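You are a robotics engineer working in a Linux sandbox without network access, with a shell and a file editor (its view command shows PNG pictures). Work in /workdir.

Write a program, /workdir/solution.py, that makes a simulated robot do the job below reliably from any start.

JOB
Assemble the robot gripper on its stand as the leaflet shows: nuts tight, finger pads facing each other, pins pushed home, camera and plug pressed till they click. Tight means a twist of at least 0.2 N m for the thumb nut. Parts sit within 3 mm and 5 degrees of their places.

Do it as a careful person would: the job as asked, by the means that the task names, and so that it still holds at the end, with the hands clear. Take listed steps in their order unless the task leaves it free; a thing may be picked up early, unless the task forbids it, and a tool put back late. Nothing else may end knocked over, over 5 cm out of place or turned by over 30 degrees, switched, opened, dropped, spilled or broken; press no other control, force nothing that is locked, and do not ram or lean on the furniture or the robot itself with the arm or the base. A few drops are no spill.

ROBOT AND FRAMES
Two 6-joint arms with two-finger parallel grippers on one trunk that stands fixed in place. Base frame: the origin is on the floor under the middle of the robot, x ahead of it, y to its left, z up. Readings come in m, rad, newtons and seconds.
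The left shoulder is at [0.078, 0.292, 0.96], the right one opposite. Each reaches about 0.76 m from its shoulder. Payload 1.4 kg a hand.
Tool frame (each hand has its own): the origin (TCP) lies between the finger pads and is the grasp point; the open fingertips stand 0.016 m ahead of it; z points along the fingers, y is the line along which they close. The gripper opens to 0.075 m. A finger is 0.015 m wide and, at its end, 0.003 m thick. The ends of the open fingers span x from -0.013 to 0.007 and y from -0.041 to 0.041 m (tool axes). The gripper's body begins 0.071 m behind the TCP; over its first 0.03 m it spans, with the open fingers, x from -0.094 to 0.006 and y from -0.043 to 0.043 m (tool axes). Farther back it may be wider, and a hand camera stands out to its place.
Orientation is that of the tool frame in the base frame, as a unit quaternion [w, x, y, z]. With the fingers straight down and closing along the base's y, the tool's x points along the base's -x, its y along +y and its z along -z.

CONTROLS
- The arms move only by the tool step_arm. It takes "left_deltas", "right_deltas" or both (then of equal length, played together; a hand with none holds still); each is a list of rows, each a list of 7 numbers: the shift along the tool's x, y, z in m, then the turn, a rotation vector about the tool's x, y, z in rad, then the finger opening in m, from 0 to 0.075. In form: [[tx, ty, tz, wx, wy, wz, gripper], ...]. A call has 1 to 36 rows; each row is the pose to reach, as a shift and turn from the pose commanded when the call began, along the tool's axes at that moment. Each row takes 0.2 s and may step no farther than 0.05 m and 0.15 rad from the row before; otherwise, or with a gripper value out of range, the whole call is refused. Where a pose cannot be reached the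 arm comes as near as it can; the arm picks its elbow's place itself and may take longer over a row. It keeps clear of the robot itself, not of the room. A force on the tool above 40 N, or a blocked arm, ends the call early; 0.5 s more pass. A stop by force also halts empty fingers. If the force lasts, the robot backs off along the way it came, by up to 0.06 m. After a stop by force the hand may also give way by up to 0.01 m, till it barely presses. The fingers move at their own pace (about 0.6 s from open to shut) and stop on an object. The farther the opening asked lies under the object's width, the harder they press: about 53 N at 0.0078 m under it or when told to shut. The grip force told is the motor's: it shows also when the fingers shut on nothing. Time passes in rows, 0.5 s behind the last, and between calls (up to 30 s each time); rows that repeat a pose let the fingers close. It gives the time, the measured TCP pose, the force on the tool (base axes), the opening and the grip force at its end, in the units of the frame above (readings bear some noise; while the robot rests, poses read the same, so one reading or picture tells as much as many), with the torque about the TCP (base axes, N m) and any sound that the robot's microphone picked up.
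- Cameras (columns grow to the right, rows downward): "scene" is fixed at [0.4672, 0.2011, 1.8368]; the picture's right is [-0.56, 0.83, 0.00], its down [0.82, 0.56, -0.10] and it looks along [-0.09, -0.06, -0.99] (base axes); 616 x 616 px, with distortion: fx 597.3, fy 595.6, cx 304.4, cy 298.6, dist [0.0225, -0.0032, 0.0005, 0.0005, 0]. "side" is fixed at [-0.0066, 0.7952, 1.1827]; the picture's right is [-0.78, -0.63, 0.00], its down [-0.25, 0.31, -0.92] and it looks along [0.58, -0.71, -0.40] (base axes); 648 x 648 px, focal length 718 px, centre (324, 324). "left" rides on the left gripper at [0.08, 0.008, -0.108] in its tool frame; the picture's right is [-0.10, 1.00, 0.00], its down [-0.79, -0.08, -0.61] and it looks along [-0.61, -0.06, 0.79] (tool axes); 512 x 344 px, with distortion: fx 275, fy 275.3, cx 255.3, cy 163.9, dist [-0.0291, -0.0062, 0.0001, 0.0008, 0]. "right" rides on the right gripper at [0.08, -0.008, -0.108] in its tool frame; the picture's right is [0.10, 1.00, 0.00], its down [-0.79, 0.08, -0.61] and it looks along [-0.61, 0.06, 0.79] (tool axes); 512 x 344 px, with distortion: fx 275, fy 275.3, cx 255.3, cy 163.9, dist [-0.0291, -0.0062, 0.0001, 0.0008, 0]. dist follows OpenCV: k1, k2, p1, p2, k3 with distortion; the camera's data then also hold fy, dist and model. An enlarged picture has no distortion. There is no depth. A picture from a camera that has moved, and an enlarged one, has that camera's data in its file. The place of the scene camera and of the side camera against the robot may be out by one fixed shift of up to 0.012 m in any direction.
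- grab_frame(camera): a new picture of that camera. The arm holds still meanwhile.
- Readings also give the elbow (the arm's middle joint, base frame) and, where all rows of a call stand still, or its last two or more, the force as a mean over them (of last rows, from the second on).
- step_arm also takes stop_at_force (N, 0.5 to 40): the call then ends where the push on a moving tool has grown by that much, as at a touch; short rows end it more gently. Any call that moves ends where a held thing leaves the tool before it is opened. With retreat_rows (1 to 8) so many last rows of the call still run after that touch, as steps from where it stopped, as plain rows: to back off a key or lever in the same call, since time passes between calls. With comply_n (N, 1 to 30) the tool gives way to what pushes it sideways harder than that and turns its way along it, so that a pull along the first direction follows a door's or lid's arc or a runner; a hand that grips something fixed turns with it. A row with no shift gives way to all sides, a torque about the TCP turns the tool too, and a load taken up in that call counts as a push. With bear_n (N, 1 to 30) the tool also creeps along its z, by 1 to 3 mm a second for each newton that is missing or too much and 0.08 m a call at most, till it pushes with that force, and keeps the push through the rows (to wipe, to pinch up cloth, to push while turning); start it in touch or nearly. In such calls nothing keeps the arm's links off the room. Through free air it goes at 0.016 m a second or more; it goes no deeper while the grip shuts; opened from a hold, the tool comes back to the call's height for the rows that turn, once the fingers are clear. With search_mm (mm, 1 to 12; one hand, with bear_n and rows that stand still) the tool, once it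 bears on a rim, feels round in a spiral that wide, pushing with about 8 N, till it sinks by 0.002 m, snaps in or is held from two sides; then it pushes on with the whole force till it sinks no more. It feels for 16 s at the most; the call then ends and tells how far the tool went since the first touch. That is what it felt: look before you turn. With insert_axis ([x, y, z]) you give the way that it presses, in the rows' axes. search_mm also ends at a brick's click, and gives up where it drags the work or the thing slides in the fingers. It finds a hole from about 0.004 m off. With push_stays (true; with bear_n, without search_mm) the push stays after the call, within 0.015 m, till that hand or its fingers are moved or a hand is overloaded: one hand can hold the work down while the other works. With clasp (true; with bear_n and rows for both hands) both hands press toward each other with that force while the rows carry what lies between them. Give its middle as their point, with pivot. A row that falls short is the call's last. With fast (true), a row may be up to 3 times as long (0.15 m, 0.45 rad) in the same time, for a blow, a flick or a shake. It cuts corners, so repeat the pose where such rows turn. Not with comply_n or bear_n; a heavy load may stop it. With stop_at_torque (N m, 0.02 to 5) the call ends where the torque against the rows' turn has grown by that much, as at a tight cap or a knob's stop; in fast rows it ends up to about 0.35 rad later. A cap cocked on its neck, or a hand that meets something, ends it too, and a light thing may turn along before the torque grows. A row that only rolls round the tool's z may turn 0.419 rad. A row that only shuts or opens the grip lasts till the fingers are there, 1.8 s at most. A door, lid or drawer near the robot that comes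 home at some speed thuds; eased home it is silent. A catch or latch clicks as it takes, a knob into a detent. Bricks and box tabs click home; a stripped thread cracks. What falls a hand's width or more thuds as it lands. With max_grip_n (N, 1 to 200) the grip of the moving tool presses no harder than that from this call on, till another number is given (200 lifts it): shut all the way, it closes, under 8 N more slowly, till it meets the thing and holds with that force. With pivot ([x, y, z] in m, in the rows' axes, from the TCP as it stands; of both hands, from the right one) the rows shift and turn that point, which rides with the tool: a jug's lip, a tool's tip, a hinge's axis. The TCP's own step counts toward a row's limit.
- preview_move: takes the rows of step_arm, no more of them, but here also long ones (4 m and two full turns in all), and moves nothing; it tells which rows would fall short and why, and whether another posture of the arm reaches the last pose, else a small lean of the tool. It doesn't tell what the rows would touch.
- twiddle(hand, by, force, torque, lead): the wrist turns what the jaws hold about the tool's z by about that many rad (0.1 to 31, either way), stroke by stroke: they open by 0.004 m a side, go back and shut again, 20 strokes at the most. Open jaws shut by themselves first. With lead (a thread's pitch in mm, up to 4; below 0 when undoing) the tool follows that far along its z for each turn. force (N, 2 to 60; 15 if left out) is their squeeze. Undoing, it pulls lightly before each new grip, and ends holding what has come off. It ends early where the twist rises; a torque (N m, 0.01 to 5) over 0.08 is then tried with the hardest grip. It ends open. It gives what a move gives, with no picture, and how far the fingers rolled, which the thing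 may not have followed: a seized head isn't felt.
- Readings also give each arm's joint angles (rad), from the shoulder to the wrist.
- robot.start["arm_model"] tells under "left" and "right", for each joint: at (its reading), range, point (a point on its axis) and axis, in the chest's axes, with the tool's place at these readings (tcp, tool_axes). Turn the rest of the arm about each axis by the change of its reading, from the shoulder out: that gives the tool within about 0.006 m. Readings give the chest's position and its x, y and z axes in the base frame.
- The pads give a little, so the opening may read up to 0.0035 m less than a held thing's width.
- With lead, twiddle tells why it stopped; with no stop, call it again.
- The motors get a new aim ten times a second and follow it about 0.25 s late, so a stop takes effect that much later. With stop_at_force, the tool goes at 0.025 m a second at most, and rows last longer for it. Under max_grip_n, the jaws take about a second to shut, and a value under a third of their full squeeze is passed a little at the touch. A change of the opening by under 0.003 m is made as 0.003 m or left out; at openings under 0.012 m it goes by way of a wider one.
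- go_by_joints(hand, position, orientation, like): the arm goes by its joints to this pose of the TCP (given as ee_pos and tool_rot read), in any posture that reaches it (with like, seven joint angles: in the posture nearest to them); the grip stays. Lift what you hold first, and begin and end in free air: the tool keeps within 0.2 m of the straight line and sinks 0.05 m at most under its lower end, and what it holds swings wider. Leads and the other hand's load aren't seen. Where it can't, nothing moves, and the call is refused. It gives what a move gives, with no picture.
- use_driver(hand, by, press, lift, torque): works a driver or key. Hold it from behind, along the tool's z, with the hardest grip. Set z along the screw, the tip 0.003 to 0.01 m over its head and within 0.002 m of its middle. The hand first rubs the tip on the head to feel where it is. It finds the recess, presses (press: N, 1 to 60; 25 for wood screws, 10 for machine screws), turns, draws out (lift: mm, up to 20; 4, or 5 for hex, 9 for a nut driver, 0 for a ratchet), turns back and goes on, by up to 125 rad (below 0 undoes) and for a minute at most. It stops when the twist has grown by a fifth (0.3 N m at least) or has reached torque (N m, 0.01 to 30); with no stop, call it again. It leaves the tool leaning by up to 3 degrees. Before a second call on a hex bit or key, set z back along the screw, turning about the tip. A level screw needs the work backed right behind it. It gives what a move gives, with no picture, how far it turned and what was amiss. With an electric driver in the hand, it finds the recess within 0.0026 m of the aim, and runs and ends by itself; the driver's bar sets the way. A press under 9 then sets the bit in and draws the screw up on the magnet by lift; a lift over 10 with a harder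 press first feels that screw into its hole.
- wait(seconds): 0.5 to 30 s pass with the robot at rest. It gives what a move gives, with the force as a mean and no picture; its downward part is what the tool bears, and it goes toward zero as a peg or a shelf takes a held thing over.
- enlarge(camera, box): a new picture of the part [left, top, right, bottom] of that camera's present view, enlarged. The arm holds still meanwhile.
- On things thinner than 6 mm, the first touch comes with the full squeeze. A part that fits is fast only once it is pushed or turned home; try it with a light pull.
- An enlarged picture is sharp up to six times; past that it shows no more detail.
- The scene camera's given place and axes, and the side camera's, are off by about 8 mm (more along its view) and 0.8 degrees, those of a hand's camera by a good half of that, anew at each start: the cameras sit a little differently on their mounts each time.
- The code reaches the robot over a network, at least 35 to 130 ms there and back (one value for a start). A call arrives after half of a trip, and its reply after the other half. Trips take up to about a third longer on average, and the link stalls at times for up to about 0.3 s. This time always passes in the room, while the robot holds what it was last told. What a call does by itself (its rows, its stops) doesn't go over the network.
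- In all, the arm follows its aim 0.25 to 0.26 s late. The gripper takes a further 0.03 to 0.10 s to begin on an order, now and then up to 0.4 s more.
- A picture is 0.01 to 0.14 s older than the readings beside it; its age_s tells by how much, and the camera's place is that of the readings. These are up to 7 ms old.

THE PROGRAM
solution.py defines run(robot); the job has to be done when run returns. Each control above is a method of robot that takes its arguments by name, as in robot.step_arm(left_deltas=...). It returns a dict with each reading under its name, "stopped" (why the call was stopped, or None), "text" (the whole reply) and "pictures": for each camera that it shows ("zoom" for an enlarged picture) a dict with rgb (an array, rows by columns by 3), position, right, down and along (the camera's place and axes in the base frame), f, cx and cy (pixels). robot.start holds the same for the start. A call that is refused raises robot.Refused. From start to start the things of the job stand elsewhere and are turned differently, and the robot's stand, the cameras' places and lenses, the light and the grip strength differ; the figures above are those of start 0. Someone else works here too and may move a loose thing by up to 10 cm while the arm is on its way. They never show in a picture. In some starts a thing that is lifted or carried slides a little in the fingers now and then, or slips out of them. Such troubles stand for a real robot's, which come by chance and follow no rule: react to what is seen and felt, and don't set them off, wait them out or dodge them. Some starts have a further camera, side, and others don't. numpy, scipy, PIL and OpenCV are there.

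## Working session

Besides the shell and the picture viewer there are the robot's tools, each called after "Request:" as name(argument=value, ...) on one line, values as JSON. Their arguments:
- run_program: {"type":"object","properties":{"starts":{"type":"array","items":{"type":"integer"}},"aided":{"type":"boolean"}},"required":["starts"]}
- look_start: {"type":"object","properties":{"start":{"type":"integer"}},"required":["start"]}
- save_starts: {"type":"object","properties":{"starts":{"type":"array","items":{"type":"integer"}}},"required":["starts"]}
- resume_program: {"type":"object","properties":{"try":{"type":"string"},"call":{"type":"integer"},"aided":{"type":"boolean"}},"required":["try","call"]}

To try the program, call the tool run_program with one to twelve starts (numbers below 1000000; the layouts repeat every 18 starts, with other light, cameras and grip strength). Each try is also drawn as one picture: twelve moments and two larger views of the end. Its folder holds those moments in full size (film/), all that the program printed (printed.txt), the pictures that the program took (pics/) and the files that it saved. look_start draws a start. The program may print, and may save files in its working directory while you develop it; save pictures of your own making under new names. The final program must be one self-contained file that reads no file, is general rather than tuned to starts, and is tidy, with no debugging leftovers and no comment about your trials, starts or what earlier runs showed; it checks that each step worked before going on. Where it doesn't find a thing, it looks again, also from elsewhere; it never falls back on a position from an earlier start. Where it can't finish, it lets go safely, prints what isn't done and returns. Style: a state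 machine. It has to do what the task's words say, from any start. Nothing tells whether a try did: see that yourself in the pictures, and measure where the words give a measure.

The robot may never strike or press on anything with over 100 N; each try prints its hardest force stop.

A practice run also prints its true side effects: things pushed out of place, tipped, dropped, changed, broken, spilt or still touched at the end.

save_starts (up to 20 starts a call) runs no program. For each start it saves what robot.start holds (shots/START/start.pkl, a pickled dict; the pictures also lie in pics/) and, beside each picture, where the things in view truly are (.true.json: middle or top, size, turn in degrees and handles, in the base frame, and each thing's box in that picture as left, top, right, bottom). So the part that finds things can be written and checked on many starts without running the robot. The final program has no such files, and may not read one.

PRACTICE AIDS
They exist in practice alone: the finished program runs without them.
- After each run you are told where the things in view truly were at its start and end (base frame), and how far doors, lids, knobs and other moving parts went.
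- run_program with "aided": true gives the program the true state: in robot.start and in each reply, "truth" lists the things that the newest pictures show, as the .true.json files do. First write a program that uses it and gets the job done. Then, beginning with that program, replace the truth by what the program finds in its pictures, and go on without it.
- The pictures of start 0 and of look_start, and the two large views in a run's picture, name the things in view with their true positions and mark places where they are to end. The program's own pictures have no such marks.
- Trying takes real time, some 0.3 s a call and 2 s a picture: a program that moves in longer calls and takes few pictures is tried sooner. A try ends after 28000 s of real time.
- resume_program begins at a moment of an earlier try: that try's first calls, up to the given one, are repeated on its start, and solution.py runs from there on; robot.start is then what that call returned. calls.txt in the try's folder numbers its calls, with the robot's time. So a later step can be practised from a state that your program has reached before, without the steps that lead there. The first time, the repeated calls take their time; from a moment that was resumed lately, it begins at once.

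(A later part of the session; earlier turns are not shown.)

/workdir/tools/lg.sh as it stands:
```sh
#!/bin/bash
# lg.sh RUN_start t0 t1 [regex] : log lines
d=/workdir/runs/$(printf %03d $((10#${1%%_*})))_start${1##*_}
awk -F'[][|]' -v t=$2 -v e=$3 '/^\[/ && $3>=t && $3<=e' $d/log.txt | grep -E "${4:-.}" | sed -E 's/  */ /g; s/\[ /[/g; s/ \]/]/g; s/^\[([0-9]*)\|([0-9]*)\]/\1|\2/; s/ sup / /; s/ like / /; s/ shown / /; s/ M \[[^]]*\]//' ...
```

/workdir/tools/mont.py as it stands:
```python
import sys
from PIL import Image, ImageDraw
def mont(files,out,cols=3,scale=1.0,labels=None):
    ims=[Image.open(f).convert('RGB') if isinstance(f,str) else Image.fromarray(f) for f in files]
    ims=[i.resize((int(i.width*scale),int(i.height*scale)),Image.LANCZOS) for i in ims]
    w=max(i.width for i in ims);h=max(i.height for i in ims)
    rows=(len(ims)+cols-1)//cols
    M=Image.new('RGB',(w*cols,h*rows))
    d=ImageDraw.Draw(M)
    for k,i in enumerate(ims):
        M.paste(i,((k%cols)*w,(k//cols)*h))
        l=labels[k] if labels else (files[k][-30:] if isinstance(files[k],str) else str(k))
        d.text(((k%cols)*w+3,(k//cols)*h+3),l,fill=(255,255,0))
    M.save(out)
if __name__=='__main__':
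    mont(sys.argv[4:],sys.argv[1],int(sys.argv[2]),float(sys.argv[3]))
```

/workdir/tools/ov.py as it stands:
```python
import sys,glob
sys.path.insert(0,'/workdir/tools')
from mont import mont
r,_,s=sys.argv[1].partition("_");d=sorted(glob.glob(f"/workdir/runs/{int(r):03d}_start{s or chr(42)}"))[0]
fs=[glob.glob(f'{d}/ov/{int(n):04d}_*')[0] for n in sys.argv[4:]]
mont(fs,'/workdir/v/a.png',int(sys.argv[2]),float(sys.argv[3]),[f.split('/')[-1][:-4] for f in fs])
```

View /workdir/v/a.png

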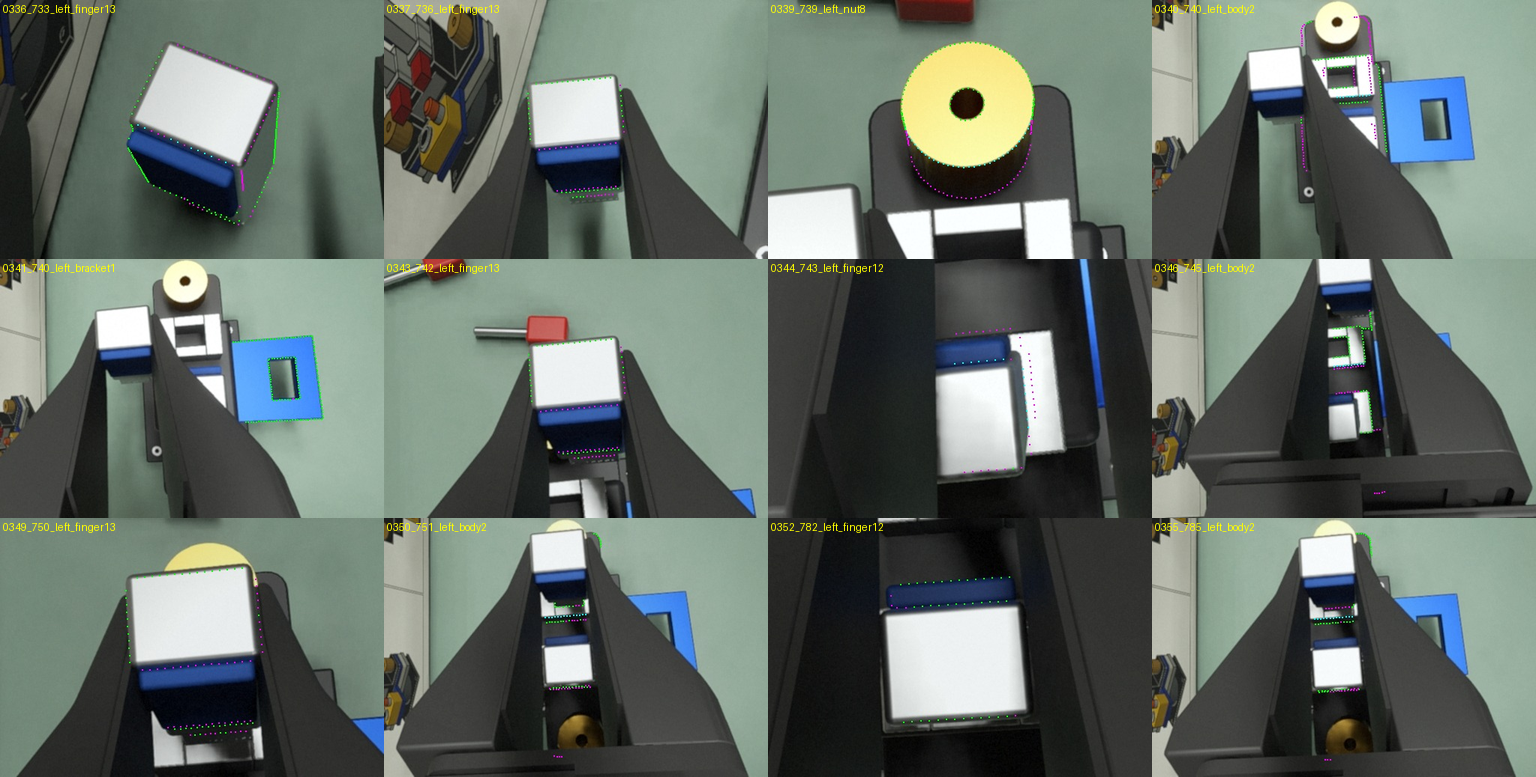

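```bash
cd /workdir; W=170 tools/lg.sh 39_65 1911 2232 'fit#|STATE|servo|wider|PLAN|more|ease|MISHAP|examine|seat|at [0-9]' | grep -v scene | head -150
```

```text
945|1911 PLAN padded finger right 2.7 True take [-0.085 -0.153 -0.985] leave [0.032 0.985 -0.172] [0.537 0.156 0.83]
945|1911 STATE take
948|1914 fit#400 right jaws 0.90 0.00 258 sur 0 z1.7 d [0. -0. 0. 0. -0.1 0.] sd 0.2 0.2
949|1915 fit#401 right holder9 0.65 0.55 207 sur 2 z4.6 d [-0.7 -0.4 -0.6 0.1 -0.3 0.1] sd 1.3 0.4
950|1917 examine padded finger 0.52 sur 3 0.70 [1.5 -0. -1.3 -1.1 -0.1 1.1]
951|1918 fit#402 right finger13 0.69 1.00 246 sur 1 z1.8 d [0.1 -0.1 -2.7 0. -0. 0.5] sd 21.5 5.1
953|1919 fit#403 right finger13 0.62 1.00 246 sur 1 z2.1 d [-0.1 0.8 1.3 -0. -0.1 0.3] sd 1.2 0.8
953|1919 servo [1.9 1. 2.9 -0.4 0.3 -0.2]
955|1920 fit#404 right finger13 0.64 1.00 200 sur 0 z2.2 d [0.2 0.9 0.1 0. -0.1 0.2] sd 0.9 0.7
955|1920 servo [-1.3 -0.5 -1.2 -0.1 -0.3 -0.]
957|1922 fit#405 right finger13 0.57 1.00 269 sur 1 z2.0 d [0.1 0.6 0.2 -0. -0.2 0.2] sd 0.9 0.7
957|1922 servo [-0.4 -0.4 3.8 -0. -0.6 -0.1]
960|1924 fit#406 right finger13 0.32 1.00 271 sur 1 z2.0 d [0.1 0.9 -0.1 0.2 0. 0.1] sd 0.8 0.6
960|1924 wider 0.32 0.54 [0.2 1. 0.6 -0.4 -0.2 0.1]
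960|1924 servo [-0.7 2.8 0.5 -0.4 -0.3 -0.1]
962|1926 fit#407 right finger13 0.53 1.00 274 sur 2 z1.9 d [0.1 0.6 0.3 -0.1 -0.3 0.2] sd 0.8 0.6
962|1926 servo [-1. 1.3 -0.6 -0.2 -0.2 -0.1]
966|1930 STATE carry
967|1931 examine padded finger 0.48 sur 5 None
967|1931 fit#408 right finger13 0.48 1.00 211 sur 5 z1.6 d [-1.2 -0.1 -1.3 -0.6 -0. 0.1] sd 2.4 1.6
967|1931 STATE bring
969|1938 examine padded finger 0.37 sur 1 0.59 [-1.9 -0.3 -0.6 -0.1 -8.8 0.2]
969|1939 fit#409 right finger13 0.68 0.86 184 sur 0 z1.6 d [0.5 0. -0. 0. -0.7 -0.2] sd 1.7 2.1
969|1939 MISHAP the padded finger has shifted in the jaws
969|1939 STATE recover
971|1941 STATE carry
972|1942 examine padded finger 0.64 sur 1 None
972|1942 fit#410 right finger13 0.69 0.89 185 sur 1 z1.5 d [1.1 -0. -0.1 -0.1 -1.5 -0.6] sd 4.1 3.0
972|1942 STATE bring
974|1945 examine padded finger 0.67 sur 0 None
974|1945 fit#411 right finger13 0.67 1.00 199 sur 0 z1.5 d [0.2 0. -0. -0. -0.1 -0.3] sd 1.7 2.0
975|1947 fit#412 right finger12 0.33 1.00 84 sur 1 z2.8 d [0.1 -0.6 -0.4 0. 0. 0.2] sd 1.7 0.6
975|1947 STATE enter
977|1949 examine padded finger 0.68 sur 0 None
977|1949 fit#413 right finger13 0.68 1.00 185 sur 0 z1.5 d [-0.1 0.1 0.1 0. -0.1 -0.2] sd 1.1 1.2
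978|1949 fit#414 right finger12 0.01 1.00 34 sur 3 z2.2 d [-0.1 -1.8 0.9 -0. 0.2 0.3] sd 1.7 0.6
978|1949 fit#415 right body2 0.76 0.97 108 sur 2 z1.5 d [0.5 1.4 -0.5 -0. -0.1 -0.2] sd 1.6 0.4
978|1950 fit#416 right finger13 0.68 1.00 185 sur 0 z1.5 d [-0. 0. 0. -0. -0.1 -0.1] sd 0.8 1.1
978|1950 fit#417 right body2 0.76 0.97 106 sur 0 z1.5 d [0.2 0. 0. -0. -0. -0.] sd 0.7 0.3
978|1950 servo [-2.8 -2.9 0.5 -0.1 0.4 0.3]
981|1952 fit#418 right finger13 0.67 1.00 199 sur 0 z1.8 d [-0.3 -0. 0. -0.1 0.3 0.] sd 0.7 1.0
982|1953 fit#419 right body2 0.77 0.94 153 sur 3 z1.8 d [0.1 0.4 -0.1 0. 0. -0.1] sd 0.7 0.3
982|1953 servo [1.1 0.4 -0. -0.1 -0.2 0.2]
1011|2003 examine padded finger 0.54 sur 2 None
1011|2003 fit#420 right finger13 0.54 1.00 185 sur 2 z1.5 d [-0.6 0.2 0.3 0.1 0.2 -0.2] sd 0.9 0.9
1012|2004 fit#421 right finger12 0.14 1.00 71 sur 2 z2.4 d [0.1 -0.8 -0. -0. 0. 0.1] sd 1.1 0.6
1012|2004 fit#422 right body2 0.76 1.00 158 sur 1 z1.5 d [0. 0.3 0.3 0. 0. -0.] sd 1.0 0.3
1012|2004 fit#423 right finger13 0.58 1.00 185 sur 1 z1.5 d [-0.5 -0. 0.1 0. 0.1 -0.1] sd 0.7 0.9
1012|2004 fit#424 right body2 0.77 1.00 158 sur 0 z1.5 d [0.1 0. 0. -0. 0. 0.] sd 0.6 0.2
1012|2004 servo [2.4 -0.2 1.8 -0.3 -0.2 -0.]
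1017|2010 fit#425 right finger13 0.62 1.00 184 sur 1 z1.8 d [-0.2 0. 0.2 0. 0.1 -0.] sd 0.7 0.8
1018|2011 fit#426 right body2 0.72 0.99 156 sur 3 z1.8 d [0.1 0.5 0.2 0. 0. 0.] sd 0.7 0.2
1018|2011 servo [-0.5 -0.5 -0.4 0. -0.3 -0.]
1046|2058 at more [-0.8 0. 16.2 -0.1 -0.3 0.3]
1047|2061 at ease [1.3 0.5 18. -0.2 -0.5 0.2]
1051|2067 STATE withdraw
1052|2070 STATE put_back
1052|2072 STATE set_down
1054|2079 examine padded finger 0.50 sur 3 None
1054|2079 fit#427 right finger13 0.50 1.00 183 sur 3 z1.5 d [-0.1 0.5 0.4 0.2 0.2 -0.2] sd 0.9 1.0
1055|2080 fit#428 right holder9 0.65 0.29 74 sur 11 z3.3 d [-1. -2.2 -1.5 -0. 0.1 -0.1] sd 1.5 0.4
1056|2080 fit#429 right pin6 0.43 0.20 140 sur 4 z4.7 d [-0.2 -1.4 -0.8 -0. 0. 0.3] sd 1.0 0.5
1056|2081 fit#430 right finger13 0.50 1.00 183 sur 0 z1.5 d [-0.1 0. 0.1 0. 0.1 -0.1] sd 0.8 0.9
1056|2081 servo [12.4 6.8 15.7 -1.8 4.4 -0.4]
1061|2087 fit#431 right finger13 0.53 1.00 184 sur 0 z1.8 d [-0.2 -0. 0. -0.1 0.2 -0.] sd 0.7 0.9
1061|2087 servo [11.2 6.6 14.1 -2.1 3.3 -0.3]
1066|2093 fit#432 right finger13 0.51 1.00 184 sur 0 z1.8 d [-0.1 -0. 0. -0. 0.1 -0.] sd 0.7 0.8
1066|2093 servo [9.1 6.1 13.7 -1.6 3. -0.3]
1074|2103 examine padded finger 0.65 sur 7 0.63 [1.3 0.1 -3.7 0.1 0.3 -0.2]
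1075|2104 fit#433 right finger13 0.72 1.00 171 sur 5 z1.0 d [-2. -3.2 2.7 -0.1 -0.3 -0.] sd 21.5 5.1
1075|2104 STATE choose
1081|2111 PLAN padded finger right 3.5 True take [0.003 0.003 -1.] leave [0.032 0.999 0.002] [0.537 0.156 0.83]
1081|2111 STATE take
1084|2114 fit#441 right jaws 0.89 0.00 258 sur 1 z1.7 d [0.1 -0. -0.1 -0. -0. -0.] sd 0.2 0.2
1085|2115 fit#442 right holder9 0.69 0.56 207 sur 2 z4.7 d [-0.6 -0.8 -0.3 -0. -0.1 -0.1] sd 1.1 0.4
1086|2117 examine padded finger 0.61 sur 23 0.63 [1.1 0.1 0.9 -0.1 0.1 -0.2]
1086|2117 fit#443 right finger13 0.61 1.00 279 sur 23 z2.2 d [-0.4 1.8 0.2 -0.6 0.1 1.] sd 1.0 0.8
1088|2118 fit#444 right finger13 0.51 1.00 288 sur 6 z2.2 d [-0.4 0.8 0.8 -0.3 -0.3 0.4] sd 0.9 0.7
1088|2118 servo [0.4 2. 0.4 -0.6 0.2 -0.2]
1090|2120 fit#445 right finger13 0.46 1.00 296 sur 4 z2.0 d [-0.1 0.9 0.1 -0.1 -0.1 0.3] sd 0.8 0.6
1090|2120 servo [-0.1 1.4 3.4 -0.5 -0.1 0.1]
1092|2121 fit#446 right finger13 0.50 1.00 296 sur 1 z2.0 d [-0.6 0.2 0.5 -0.1 -0.3 0.2] sd 0.7 0.6
1092|2121 servo [-1.3 0.5 -1.4 -0.2 -0.4 0.]
1094|2122 fit#447 right finger13 0.45 1.00 296 sur 1 z2.0 d [0.1 0.8 0. -0.1 -0.2 0.2] sd 0.6 0.6
1094|2122 servo [0.3 0.8 0.5 -0.2 -0.2 -0.]
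1096|2125 STATE carry
1097|2127 examine padded finger 0.39 sur 6 0.59 [2.7 0. -0.1 0.3 -9.7 0.]
1097|2127 fit#448 right finger13 0.39 1.00 230 sur 6 z1.6 d [-1.3 0.5 0.6 -0.2 -0.4 0.] sd 2.4 1.6
1097|2127 STATE bring
1099|2135 examine padded finger 0.37 sur 0 0.72 [-0.3 -0.3 -4.1 -0.3 -11.8 -0.]
1099|2135 fit#449 right finger13 0.76 1.00 210 sur 0 z1.6 d [0. -0.1 -0. -0.1 -0.2 -0.2] sd 1.2 1.2
1099|2135 MISHAP the padded finger has shifted in the jaws
1099|2135 STATE recover
1101|2138 STATE carry
1102|2139 examine padded finger 0.77 sur 1 None
1102|2139 fit#450 right finger13 0.77 1.00 209 sur 1 z1.5 d [-0.6 -0.2 0.1 -0.3 0.7 -0.3] sd 4.0 2.7
1102|2140 STATE bring
1104|2142 examine padded finger 0.73 sur 0 None
1104|2142 fit#451 right finger13 0.73 1.00 209 sur 0 z1.5 d [0.4 -0. 0. -0. -0.2 -0.2] sd 1.4 1.3
1105|2143 fit#452 right finger12 0.29 1.00 87 sur 2 z2.9 d [0. -0.8 -0.6 0. -0. 0.2] sd 1.2 0.6
1105|2143 STATE enter
1107|2145 examine padded finger 0.75 sur 0 None
1107|2145 fit#453 right finger13 0.75 1.00 209 sur 0 z1.5 d [0.1 -0.1 0.1 -0.1 -0. -0.1] sd 1.2 1.2
1108|2146 fit#454 right finger12 0.31 0.00 55 sur 1 z2.4 d [0.4 -0.7 -0.5 -0.1 -0. 0.1] sd 1.2 0.6
1108|2146 fit#455 right body2 0.47 1.00 140 sur 1 z1.5 d [-0. 0.5 -0.3 0. -0. -0.] sd 1.1 0.3
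1108|2146 fit#456 right finger13 0.75 1.00 209 sur 0 z1.5 d [0.1 -0. 0. -0. -0. -0.1] sd 0.9 0.9
1108|2146 fit#457 right body2 0.46 1.00 141 sur 0 z1.5 d [0. 0. -0. 0. -0. -0.] sd 0.7 0.2
1108|2146 servo [0.7 0.3 -0.8 -0.2 0.2 0.4]
1112|2154 at more [-0.8 0.4 5.7 0. 0.6 -0.6]
1113|2157 at ease [0.9 -0.1 6.1 0.2 -0.1 -0.3]
1113|2157 STATE press
1115|2162 at 4 [1. 0.1 2.9 -0.2 -0.1 0.1]
1116|2167 at 8 [1.2 0.1 2.3 -0.4 -0.6 -0.2]
1117|2170 at ease [1.7 -0.3 5.5 -1.1 -0.9 0.3]
1120|2184 at 7 [1.5 0.4 2.4 -0.5 -0.4 0.1]
1121|2187 at 9 [0.6 0.1 1.1 -0.3 -0.1 0.1]
1122|2190 at ease [3.2 0.6 5.7 -0.9 -0.7 0.3]
1125|2207 at 8 [1.2 0.2 -3.4 -0. 0.2 -0.5]
1126|2210 at 10 [0.5 -0.2 -5. -0.2 0.4 -0.4]
1127|2214 at ease [2.1 -1.4 0.6 -0.6 -0.4 -0.4]
1127|2214 STATE release
1129|2218 STATE check
1130|2219 fit#458 right finger12 0.66 0.00 103 sur 0 z2.7 d [-0.2 -0.6 0.6 -0.2 0.1 0.2] sd 1.1 0.6
1130|2219 fit#459 right body2 0.80 1.00 88 sur 1 z2.7 d [-0.2 0.2 -0.6 -0. -0. -0.] sd 1.0 0.3
1131|2220 fit#460 right finger13 0.72 1.00 180 sur 2 z2.2 d [-0.6 -0. -0.3 -0.2 -0.5 -0.7] sd 2.6 1.1
1131|2220 seat [-0.1 0. 0.2 -0.2 -0.4 -0.6] 0.2615337975271545
1131|2220 STATE choose
1139|2230 PLAN lock pin left 3.1 True take [0.627 -0.115 -0.77] leave [0.643 -0.019 -0.765] [0.553 0.189 0.841]
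1139|2230 STATE take
```

```bash
cd /workdir; cat src/k_plan.py
```

```text
# ---------------------------------------------------------------- planning

GAP = 3.5 * MM


def shifted(way, T):
    return pose(way) @ T


def crowding(clearances, wanted):
    """What it costs to come as near as that to hard things and to piles."""
    hard, piles = clearances[:2]
    return (2 * ramp(hard, wanted, 0) ** 2 + 30 * ramp(hard, 1.5 * MM, -2 * MM) ** 2 + np.where(hard < -2 * MM, 1e3, 0)
            + 2 * ramp(piles, wanted, 0) ** 2 + 12 * ramp(piles, 0, -0.01))


def strain(room):
    """What it costs to come as near as that to the arm's limits."""
    return np.where(room > 0.04, 1.2 * ramp(room, 0.25, 0.04) ** 2 + 4 * ramp(room, 0.1, 0.04) ** 2, 1e3)


def route(world, hand, goal, opening=0.0):
    """The corners of a clear way through the joints' space to some joint readings, and its cost."""
    load = hand.held and apply(hand.held.local, hand.held.shape.cloud[::2])

    def leg(a, b):
        if (key := (a.tobytes(), b.tobytes())) not in legs:
            postures = hand.spaced([a, b], 0.015)
            hard, piles, top = world.clearance(*hand.balls(postures, max(opening, hand.opening), load), hand.held)
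            costs = 1 + 6 * crowding((np.minimum(hard, top), piles), 0.03)
            if hand.held:
                costs += 3 * ~world.room.on_bench(hand.kinematics.frames(postures)[-1][:, :3, 3], 0.04)
            legs[key] = 0.015 * costs.sum()
        return legs[key]

    def ways_out(q):
        fold = np.array([q[0], *folded(0)[1:5], q[5]])
        lifted, room = hand.kinematics.solve(np.array([pose(EZ * h) for h in (0.04, 0.1)]) @ hand.kinematics.frames(q)[-1])
        ways = [[]] + [[q + s * (fold - q)] for s in (0.25, 0.5, 1)]
        return ways + [[lifted[0]] + way for way in ways[:3]] * bool(room[0] > 0.02) + [[lifted[1]]] * bool(room[1] > 0.02)

    legs, best = {}, (np.inf, None)
    paths = [[hand.q, *out, *back[::-1], goal] for out in ways_out(hand.q) for back in ways_out(goal)]
    tips = [hand.kinematics.frames(np.array(path))[-1][:, :3, 3] for path in paths]
    lengths = [np.linalg.norm(np.diff(tip, axis=0), axis=1).sum() for tip in tips]
    for k in np.argsort(lengths):
        cost = 0.0
        for a, b in zip(paths[k], paths[k][1:]):
            cost += leg(a, b) if max(cost, lengths[k]) < best[0] else np.inf
        best = min(best, (cost, paths[k]), key=lambda entry: entry[0])
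    return best[1], best[0]


def view_posture(world, hand, target, distance, azimuth=None):
    """Joint readings from which the hand's camera has a point in view (along an azimuth, if given), and a cost."""
    aim = rot(EY * -20 * DEG) @ EZ
    R = np.array([hand_down(yaw * DEG) @ rot(EY * tilt * DEG) for yaw in range(-180, 180, 15) for tilt in range(-30, 25, 10)])
    scales = np.repeat([1, 1.2, 1.45, 1.75], len(R))
    T = np.tile(np.eye(4), (len(scales), 1, 1))
    T[:, :3, :3] = np.tile(R, (4, 1, 1))
    sight = T[:, :3, :3] @ aim
    T[:, :3, 3] = target - sight * distance * scales[:, None] - T[:, :3, :3] @ hand.mount[:3, 3]
    q, room = hand.reach(T)
    cost = strain(room - 0.06) + 3 * (scales - 1) + 2 * (sight[:, 2] + 0.8) ** 2 + 0.1 * np.abs(q - hand.q).sum(1)
    if azimuth is not None:
        cost += 3 * np.linalg.norm(sight[:, :2] - 0.6 * rot(EZ * azimuth)[:2, 0], axis=1)
    order = np.argsort(cost)[:80]
    hard, piles, top = world.clearance(*hand.balls(q[order], OPEN))
    cost = cost[order] + 3 * crowding((np.minimum(hard - 0.02, top - 0.05), piles), 0.04)
    return q[order[cost.argmin()]], cost.min()


def way_out(world, thing):
    """How to lift a part: straight up, or first along the bench if something stands over it."""
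    X = apply(thing.T, thing.shape.cloud[::3])
    ways = np.array([rot(EZ * k * 30 * DEG) @ EX * far * MM for far in (0, 8, 16, 24, 32) for k in range(12 if far else 1)])
    paths = [[X + way * s + EZ * h * MM for s, h in ((0.5, 4), (1, 4), (1, 15), (1, 25), (1, 35))] for way in ways]
    hard = world.clearance(np.reshape(paths, (len(ways), -1, 3)), 0.0, thing)[0]
    return ways[np.argmin(np.linalg.norm(ways, axis=1) / 0.01 + 20 * ramp(hard, 3 * MM, -6 * MM))] + EZ * 0.035


def span(shape, T):
    """The opening that takes in what lies between the jaws of a shape with the pose T in the tool's frame."""
    x, y, z = apply(T, shape.cloud).T / MM
    within = (z < TIP + 1) & (x < 9) & (x > np.interp(-z, -JAW_LEVELS[:, 0], JAW_LEVELS[:, 1]) - 3)
    return 2 * np.abs(y[within]).max(initial=0) * MM


class Grasps:
    """Ways to hold a part: the tool's pose in its frame, the width, the way to draw back, a cost."""

    def __init__(self, kind, rows):
        self.pose, self.width, self.cost = (np.array(column) for column in zip(*rows))
        clouds = [apply(inv(G), kind.shape.cloud) for G in self.pose]
        self.back = np.array([(TIP + 14) * MM - X[np.abs(X[:, 0]) < 0.03, 2].min(initial=0.01) for X in clouds]).clip(0, 0.06)
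        self.balls = np.array([apply(G, GRIPPER.balls(w + 2 * GAP)[:, :3]) for G, w, _ in rows], np.float32)
        self.radii = GRIPPER.balls(OPEN)[:, 3]


@functools.lru_cache(None)
def ways_to_hold(kind):
    rows = []
    for axis, width, middle, dislike in kind.grips:
        snug, wide = GRIPPER.balls((width + 2) * MM), GRIPPER.jaws((width + 14) * MM)
        for y in (axis, -axis):
            for turn in np.arange(36) * 10 * DEG:
                z = rot(y * turn) @ (EX if axis[2] else -EZ)
                for depth in (3.5, 5, 7, 10, 13):
                    G = pose(np.array(middle) * MM, np.stack([np.cross(y, z), y, z], 1)) @ pose((EZ * (depth - TIP) - EX) * MM)
                    if (kind.shape.distance(apply(G, snug[:, :3])) - 1.5 * snug[:, 3]).min() > 0.3 * MM:
                        cramped = ramp(kind.shape.distance(apply(G, wide)).min(), 6.5 * MM, 0)
                        rows.append((G, width * MM, dislike + 1.2 * ramp(depth, 11, 3) ** 2 + 8 * cramped ** 2))
    return rows


class Place:
    """Where a part may be taken or left: poses that come to the same, the way out, what to do there, costs."""

    def __init__(self, poses, out, turns=(), push=0.0, cost=0.0):
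        self.poses, self.out, self.turns, self.push = poses, out, turns, push
        self.costs = np.broadcast_to(cost, len(poses))

    def tool_poses(self, T, G, back):
        """The tool at the place, on the way out with the part, drawn back without it, and turned."""
        at, drawn = T @ G, np.array(G)
        drawn[..., :3, 3] -= G[..., :3, 2] * np.asarray(back)[..., None]
        return np.stack([at, shifted(self.out, at), T @ drawn] + [T @ turned(EZ * a) @ G for a in self.turns], -3)


class Plan:
    """The cheapest way to bring a part to a place: which hand takes it how, and where it goes next.

    Where no grasp suits both ends, the part is set down once or twice on the way and taken anew. `ghosts` will
    be there by the time the part goes in; with `aside` it is set down first, out of their way.
    """

    def __init__(self, world, thing, step, banned=(), ghosts=(), aside=False):
        self.world, self.thing, self.step, self.banned, self.ghosts, self.aside = world, thing, step, banned, ghosts, aside
        self.places, self.entries, self.cost, self.checked = [], [], np.zeros(0), np.zeros(0, bool)
        holder = next((hand for hand in world.hands if hand.held is thing), None)
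        self.grasps = Grasps(thing.kind, ways_to_hold(thing.kind) + ([(inv(thing.local), holder.opening + MM, 0)] if holder else []))
        if holder:
            self.places.append(None)
            self.entries.append((0, world.hands.index(holder), len(self.grasps.pose) - 1, thing.T))
            self.cost, self.checked = np.zeros(1), np.ones(1, bool)
        elif thing.parent:
            self._add([step.place()])
        else:
            skews = np.array([0] if thing.kind.spin == 0 and abs(thing.T[2, 2]) > 0.9 else [0, 8, -8, 16, -16, 28, -28, 40, -40])
            T = thing.T @ turned(EZ * math.atan2(-thing.T[2, 0], thing.T[2, 1]) * (thing.kind.spin == 0))
            poses = [turned(EZ * skew * DEG, thing.middle) @ T @ twin for skew in skews for twin in thing.kind.twins()]
            self._add([Place(poses, way_out(world, thing), cost=np.repeat(skews, len(poses) // len(skews)) ** 2 / 80)])
        self._add([step.place()])
        self.total, chain = self._search()
        for places in self._rests() if self.total > 7 and (holder or not thing.parent) else ():
            self._add(places)
            self.total, chain = self._search()
            if self.total < 25:
                break
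        if chain:
            (_, hand, grasp, start), (place, _, _, self.end) = self.entries[chain[0]], self.entries[chain[1]]
            self.hand, self.final, self.skew = world.hands[hand], place == 1, inv(thing.T) @ start
            self.grasp, self.width, self.back = self.grasps.pose[grasp], self.grasps.width[grasp], self.grasps.back[grasp]

    def _add(self, places):
        grasps, costs = self.grasps, [self.cost]
        for place in places:
            for T, extra in zip(place.poses, place.costs):
                down = -grasps.pose[:, :3, 2] @ T[2, :3]
                ids = np.flatnonzero((down > -0.1) & (np.abs(grasps.pose[:, :3, 1] @ T[2, :3]) < 0.75))
                floor = min(BENCH - T[2, 3], (self.thing.shape.cloud @ T[2, :3]).min())
                top = (grasps.balls[ids] @ T[2, :3].astype(np.float32) - grasps.radii).min(1) - floor
                ids, top = ids[top > 0.4 * MM], top[top > 0.4 * MM]
                if not len(ids):
                    continue
                poses = place.tool_poses(T, grasps.pose[ids], grasps.back[ids])
                base = (extra + grasps.cost[ids] / 2 + 0.6 * ramp(top, 3 * MM, 0) ** 2 + (8 if place.turns else 0.8) * (1 - down[ids])
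                        + 6 * (grasps.pose[ids, :3, 1] @ T[2, :3]) ** 2)
                for k, hand in enumerate(self.world.hands):
                    q, room = hand.reach(poses)
                    cost = base + strain(room.min(1)) * (8 if place.turns else 3 if place.push else 1)
                    if place.push:
                        cost += 4 * ramp(place.push * hand.lever(q[:, 0], T), 0.5 * WRIST, 2.5 * WRIST)
                    for other, tool in self.banned:
                        alike = np.abs(poses[:, 0, :3] - tool[:3]) < [0.3, 0.3, 0.3, 0.03]
                        cost += 3 * (other is hand) * alike.all((1, 2))
                    self.entries += [(len(self.places), k, g, T) for g in ids[cost < 100]]
                    costs.append(cost[cost < 100])
            self.places.append(place)
        self.cost = np.concatenate(costs)
        self.checked = np.concatenate([self.checked, np.zeros(len(self.cost) - len(self.checked), bool)])

    def _rests(self):
        """Free places on the bench to set the part down in, in batches that lie ever more within both hands' reach."""
        world, kind, room = self.world, self.thing.kind, self.world.room
        cells = room.cells[::5, ::5]
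        spots = apply(room.T, cells).reshape(-1, 3)
        free = np.minimum(*world.clearance(spots[:, None] + EZ * [[0.01], [0.04]], 0.0, self.thing, 0.08)[:2])
        beside = np.abs(cells.reshape(-1, 3)[:, :2] - [0, -0.025]) - [0.09, 0.075]
        free = np.minimum(free, np.linalg.norm(beside.clip(0), axis=1) + 0.01) - ~room.on_bench(spots, 0.008)
        near, far = np.sort([np.linalg.norm((spots - hand.kinematics.foot)[:, :2], axis=1) for hand in world.hands], 0)
        options = []
        for up in kind.set_downs:
            upright = abs(up[2]) == 1
            for k in range(1 if upright and not kind.spin else 12 // (kind.spin if upright else 1)):
                yaw = heading(room.T[:3, 0]) + k * 30 * DEG
                X = apply(kind.resting(up, yaw, (0, 0)), kind.shape.cloud) @ room.T[:3, :2]
                footprint = np.zeros((21, 21), np.uint8)
                footprint[tuple(np.round(X.T / (5 * room.CELL) + 10).astype(int))] = 1
                fit = cv2.erode(free.reshape(cells.shape[:2]), footprint).ravel()
                options.append((up, yaw, fit.clip(None, 0.05) - 0.3 * (np.abs(near - 0.35) - 0.07).clip(0) - (fit < 0.005)))
        for weight in (0.1, 0.4, 1.0):
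            places = []
            for up, yaw, worth in options:
                left = worth - weight * (far - 0.45).clip(0)
                for _ in range(7):
                    if worth[best := left.argmax()] > -0.5:
                        T, way = kind.resting(up, yaw, spots[best]), np.linalg.norm(spots - spots[best], axis=1)
                        places.append(Place([T @ twin for twin in kind.twins()], EZ * 0.035, cost=2.0))
                        left[way < 0.06] = worth[way < 0.015] = -1
            yield places

    def _search(self):
        """Find the cheapest chain of entries, checking for room only those that promise to be part of it."""
        if not self.entries:
            return np.inf, None
        place, hand, grasp = np.array([entry[:3] for entry in self.entries]).T
        hold = hand * len(self.grasps.pose) + grasp
        for _ in range(400):
            resting, rounds = np.where(np.arange(len(self.places)) == 0, 0, np.inf), []
            for k in range(3 if len(self.places) > 2 else 1):
                taken, held = resting[place] + self.cost, np.full(2 * len(self.grasps.pose), np.inf)
                np.minimum.at(held, hold, taken)
                left, resting = held[hold] + self.cost, np.full(len(self.places), np.inf)
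                np.minimum.at(resting, place, left)
                resting[:2 if self.aside and k == 0 else 1] = np.inf
                rounds.append((resting[1], taken, left))
            last = int(np.argmin([entry[0] for entry in rounds]))
            if rounds[last][0] > 60:
                break
            chain, at = [], 1
            for _, taken, left in rounds[last::-1]:
                leave = np.where(place == at, left, np.inf).argmin()
                take = np.where(hold == hold[leave], taken, np.inf).argmin()
                chain, at = [take, leave] + chain, place[take]
            if self.checked[chain].all():
                return rounds[last][0], chain
            for k, entry in enumerate(chain):
                if not self.checked[entry]:
                    rivals = np.flatnonzero((place == place[entry]) & ~self.checked)
                    rivals = rivals[np.argsort(rounds[k // 2][2][rivals] if k % 2 else self.cost[rivals])[:8]]
                    self._check(np.union1d(rivals, entry))
        return np.inf, None

    def _unseen(self, hand, T, tool):
        """The share of the part at T that other things hide from the hand's camera."""
        solids = [solid for thing in (*self.world.things, *self.ghosts) if thing is not self.thing
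                  and np.linalg.norm(thing.middle - T[:3, 3]) < 0.15 for solid in moved(thing.shape.solids, thing.T)]
        return hidden(apply(T, self.thing.shape.cloud[::3]), (tool @ hand.mount)[:3, 3], solids).mean()

    def _check(self, ids):
        balls, shape = [], self.thing.shape
        for k in ids:
            place, hand, grasp, T = self.entries[k]
            hand, opening = self.world.hands[hand], self.grasps.width[grasp] + 2 * GAP
            poses = self.places[place].tool_poses(T, self.grasps.pose[grasp], self.grasps.back[grasp])
            poses = np.concatenate([poses, [between(poses[0], other, 0.4) for other in poses[1:]]])
            if place == 0:
                opening += max(span(shape, inv(poses[0]) @ self.thing.T) - span(shape, inv(poses[0]) @ T), 0)
                self.cost[k] += 1e3 * (opening > OPEN) + 3 * self._unseen(hand, T, poses[2])
            balls.append(hand.balls(hand.reach(poses)[0], opening, at=poses))
            if place == 1:
                out = pose(self.places[1].out * 0.8)
                end_on = unit((self.grasps.pose[grasp] @ hand.mount)[:3, 3] - self.thing.kind.middle)[2]
                self.cost[k] += 8 * self._unseen(hand, out @ T, out @ poses[0]) + 2 * ramp(end_on, 0.96, 0.995)
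            if place > 1:
                spot = apply(T, self.thing.shape.cloud)
                self.cost[k] += crowding(self.world.clearance(spot[None], 6 * MM, self.thing), 0.01)[0]
                self.cost[k] += 1e3 * (not self.world.room.on_bench(spot, 0.005).all())
        ghosts = () if self.aside and place == 0 else self.ghosts
        clear = self.world.clearance(np.concatenate([X for X, _ in balls]), balls[0][1], self.thing, ghosts=ghosts)
        turning = place == 1 and len(self.step.turns) > 0
        self.cost[ids] += crowding([d.reshape(len(ids), -1).min(1) for d in clear], 0.009) * (1 + 2 * turning)
        self.checked[ids] = True
```

```bash
cd /workdir; python3 tools/ov.py 39_65 4 0.75 412 415 419 421 451 452 454 455 457 458 459 460; grep -i -A14 "end" runs/039_start65/printed.txt | head -30; ls runs/039_start65 runs/039_start65/film
```

```text
runs/039_start65:
calls.txt
ck_1075_choose.pkl
ck_1131_choose.pkl
ck_1243_choose.pkl
ck_1324_choose.pkl
ck_1367_choose.pkl
ck_1396_choose.pkl
ck_1469_choose.pkl
ck_1506_choose.pkl
ck_1517_choose.pkl
ck_1595_choose.pkl
ck_1596_end.pkl
ck_172_choose.pkl
ck_222_choose.pkl
ck_278_choose.pkl
ck_328_choose.pkl
ck_468_choose.pkl
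ck_507_choose.pkl
ck_655_choose.pkl
ck_713_choose.pkl
ck_914_choose.pkl
ck_940_choose.pkl
film
film.png
log.txt
moves.pkl
ov
pics
printed.txt
solution.py

runs/039_start65/film:
00_0s.png
01_41s.png
02_104s.png
03_172s.png
04_274s.png
05_427s.png
06_593s.png
07_777s.png
08_955s.png
09_1146s.png
10_1357s.png
11_1611s.png
```

View /workdir/v/a.png

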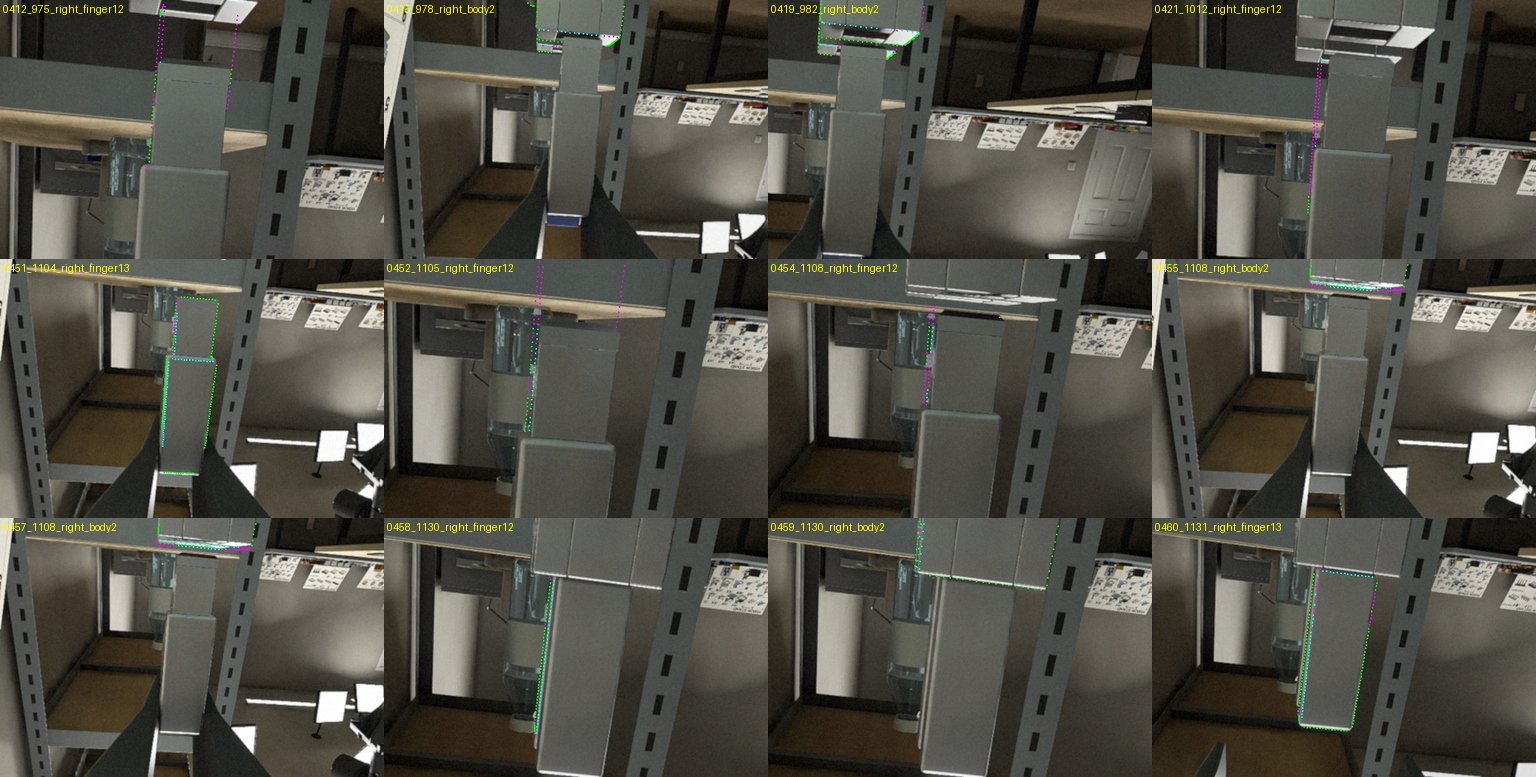

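View /workdir/runs/039_start65/film.png

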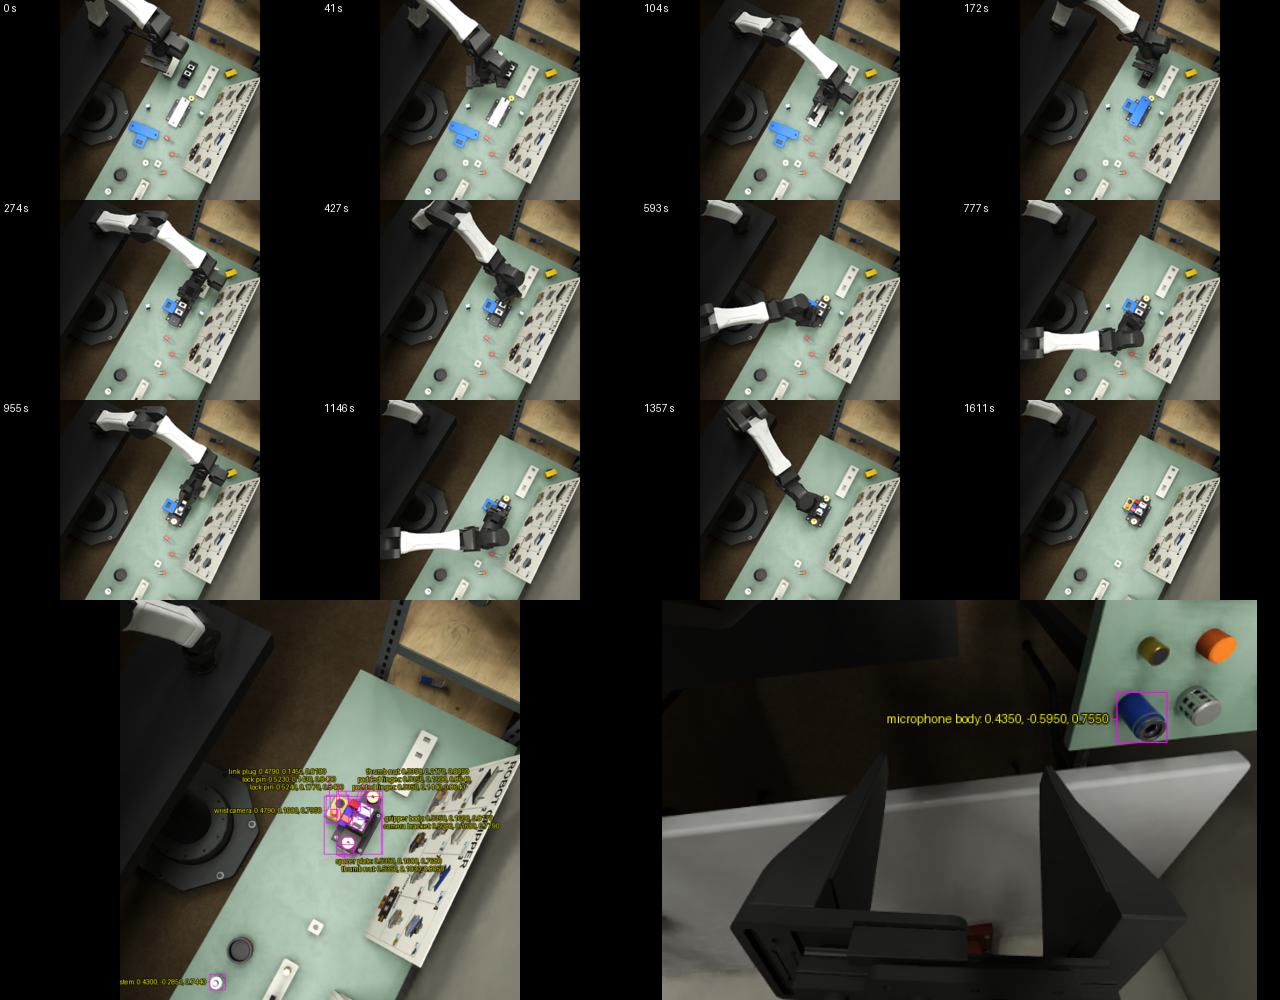

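```bash
cd /workdir; W=170 tools/lg.sh 39_65 2230 2500 'fit#.*finger|STATE|wider|PLAN|more|ease|MISHAP|seat|at [0-9]' | head -60; tail -32 runs/039_start65/log.txt | cut -c1-150 | grep -i finger
```

```text
1139|2230 PLAN lock pin left 3.1 True take [0.627 -0.115 -0.77] leave [0.643 -0.019 -0.765] [0.553 0.189 0.841]
1139|2230 STATE take
1161|2258 STATE carry
1162|2258 STATE bring
1166|2265 fit#475 left finger12 0.23 0.60 59 sur 0 z2.8 d [0.4 0. 0. 0. -0. -0.] sd 1.0 0.5
1170|2268 wider 0.32 0.59 [0.1 -0.2 -1.2 0. 0. -0.]
1171|2269 wider 0.36 0.57 [-0. 0.7 0.8 -0.1 0.1 -0.1]
1171|2269 STATE enter
1175|2272 fit#483 left finger12 0.17 0.56 80 sur 0 z2.7 d [-0.2 0. -0. -0. -0. -0.] sd 0.8 0.6
1185|2284 at more [-0.9 -0.1 18.2 1. 0. 0.3]
1186|2286 at ease [-0.3 -0.7 18.1 -0.1 0. -0.2]
1186|2286 STATE press
1188|2293 at 6 [-1.7 0.9 -1.4 0.4 0.2 0.4]
1189|2297 at 11 [-2.7 1.2 -2.6 0.7 0.7 -0.3]
1190|2300 at ease [-0.2 -0.5 1.8 -0.2 -0.2 -0.4]
1190|2300 STATE release
1192|2303 STATE check
1193|2303 fit#492 left finger13 0.49 1.00 150 sur 2 z2.7 d [0.1 0.2 0.3 0. 0.9 0.1] sd 0.9 0.8
1193|2303 fit#493 left finger12 0.11 0.60 115 sur 0 z2.7 d [-0.2 0. -0. -0. 0. -0.] sd 0.7 0.5
1197|2306 seat [-0.1 -0.1 4.8 0.2 -0.1 -0.1] 0.8891000278400738
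1200|2309 fit#499 left finger13 0.33 0.69 228 sur 3 z3.6 d [-0. 0.5 -0.4 -0. -0.2 -0.] sd 0.9 0.6
1201|2310 fit#500 left finger12 0.22 0.58 258 sur 9 z3.5 d [1. -0.1 0.7 0.1 0.1 0.] sd 0.9 0.5
1204|2312 wider 0.24 0.46 [0. -0.1 0.5 -0. -0. -0.]
1205|2313 seat [-0.2 -0.5 1.9 1.4 0.1 -0.4] 0.3290899190238172
1205|2313 STATE regrip
1205|2315 PLAN regrip left 4.2 [0.988 -0.029 -0.15]
1208|2320 fit#508 left finger13 0.37 0.72 154 sur 3 z2.8 d [-0.6 -0.5 -0.8 0.1 -0.1 0.2] sd 1.4 0.6
1208|2320 fit#509 left finger12 0.15 0.32 100 sur 0 z2.8 d [0.2 0.4 0. 0. 0.1 0.] sd 1.4 0.5
1224|2333 STATE press
1226|2339 at 6 [-2.1 -0.3 -0.9 0.2 0. 0.3]
1227|2343 at 11 [-2.1 0.7 -1.4 -0.2 0.1 -0.1]
1228|2346 at ease [-1.2 -0.7 -0.2 0. -0. 0.]
1228|2346 STATE release
1230|2348 STATE check
1231|2349 fit#520 left finger13 0.46 0.71 114 sur 2 z2.8 d [-0.5 0.2 0.3 -0. 0.1 0.] sd 0.9 0.6
1231|2349 fit#521 left finger12 0.04 0.32 111 sur 1 z2.8 d [-0.2 -0.1 -0. 0. 0. 0.] sd 0.7 0.5
1235|2351 seat [0.1 -0.4 -3.2 0.8 0.2 0.3] 1.2419225490694528
1238|2354 fit#527 left finger13 0.34 0.69 228 sur 2 z3.6 d [-0.6 0.5 -0.3 -0. -0.1 -0.1] sd 0.9 0.6
1239|2355 fit#528 left finger12 0.21 0.58 258 sur 7 z3.4 d [0.9 -0.1 0.7 0.1 0.1 0.] sd 0.9 0.5
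1243|2358 seat [0. -0.8 0.2 1.6 -0.1 0.1] 0.17807929927377047
1243|2358 STATE choose
1247|2361 PLAN lock pin left 8.7 True take [0.642 -0.038 -0.766] leave [0.643 -0.019 -0.766] [0.552 0.155 0.841]
1247|2361 STATE take
1264|2374 STATE carry
1265|2374 STATE bring
1270|2380 fit#552 left finger13 0.33 1.00 57 sur 1 z2.8 d [-0.1 -0. -0.2 -0. -0. 0.1] sd 0.6 0.6
1270|2380 wider 0.33 0.55 [-0.7 0.1 -0.1 0. -0.2 -0.1]
1274|2383 wider 0.31 0.57 [-0.2 -0.5 -0.4 0. 0.4 -0.1]
1274|2383 STATE enter
1278|2387 wider 0.13 0.60 [-0.9 0.8 1.3 0.2 0. 0.2]
1279|2388 fit#561 left finger13 0.57 1.00 65 sur 1 z2.6 d [0.1 0.1 0.2 0. -0.2 0.1] sd 1.1 0.6
1293|2407 at ease [-1.4 -0.6 22.4 0.2 0.3 0.1]
1293|2407 STATE press
1295|2415 at 6 [-3.1 0.8 2. -0.1 0.3 -0.2]
1296|2418 at 11 [-2.9 1.2 1. -0. 0.4 -0.5]
1297|2421 at ease [-0.7 -0.8 4.1 -0.6 -0.1 -0.5]
1300|2435 at 9 [-3. 0.9 1.4 -0.1 0.5 -0.3]
1301|2438 at 11 [-2.6 1.1 0.9 0. 0.2 -0.3]
1302|2442 at ease [-1.7 -0.5 3.7 -0.5 -0. -0.5]
1305|2464 at 10 [-2.6 1.2 0.9 -0. 0.5 -0.3]
[1581|2916]   fit#738 left finger13 sup 0.57 like 0.36 shown 78 sur 0 z3.2 d [-0.1 -0.   0.2 -0.   0.  -0. ] sd 0.5 0.4
[1590|2925]   fit#749 left finger13 sup 0.39 like 0.87 shown 226 sur 0 z3.4 d [ 0.1 -0.1  0.  -0.1 -0.1  0. ] sd 0.5 0.4
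[1591|2925]   fit#750 left finger12 sup 0.10 like 1.00 shown 68 sur 0 z3.2 d [ 0.  0.  0.  0.  0. -0.] sd 0.5 0.5
```

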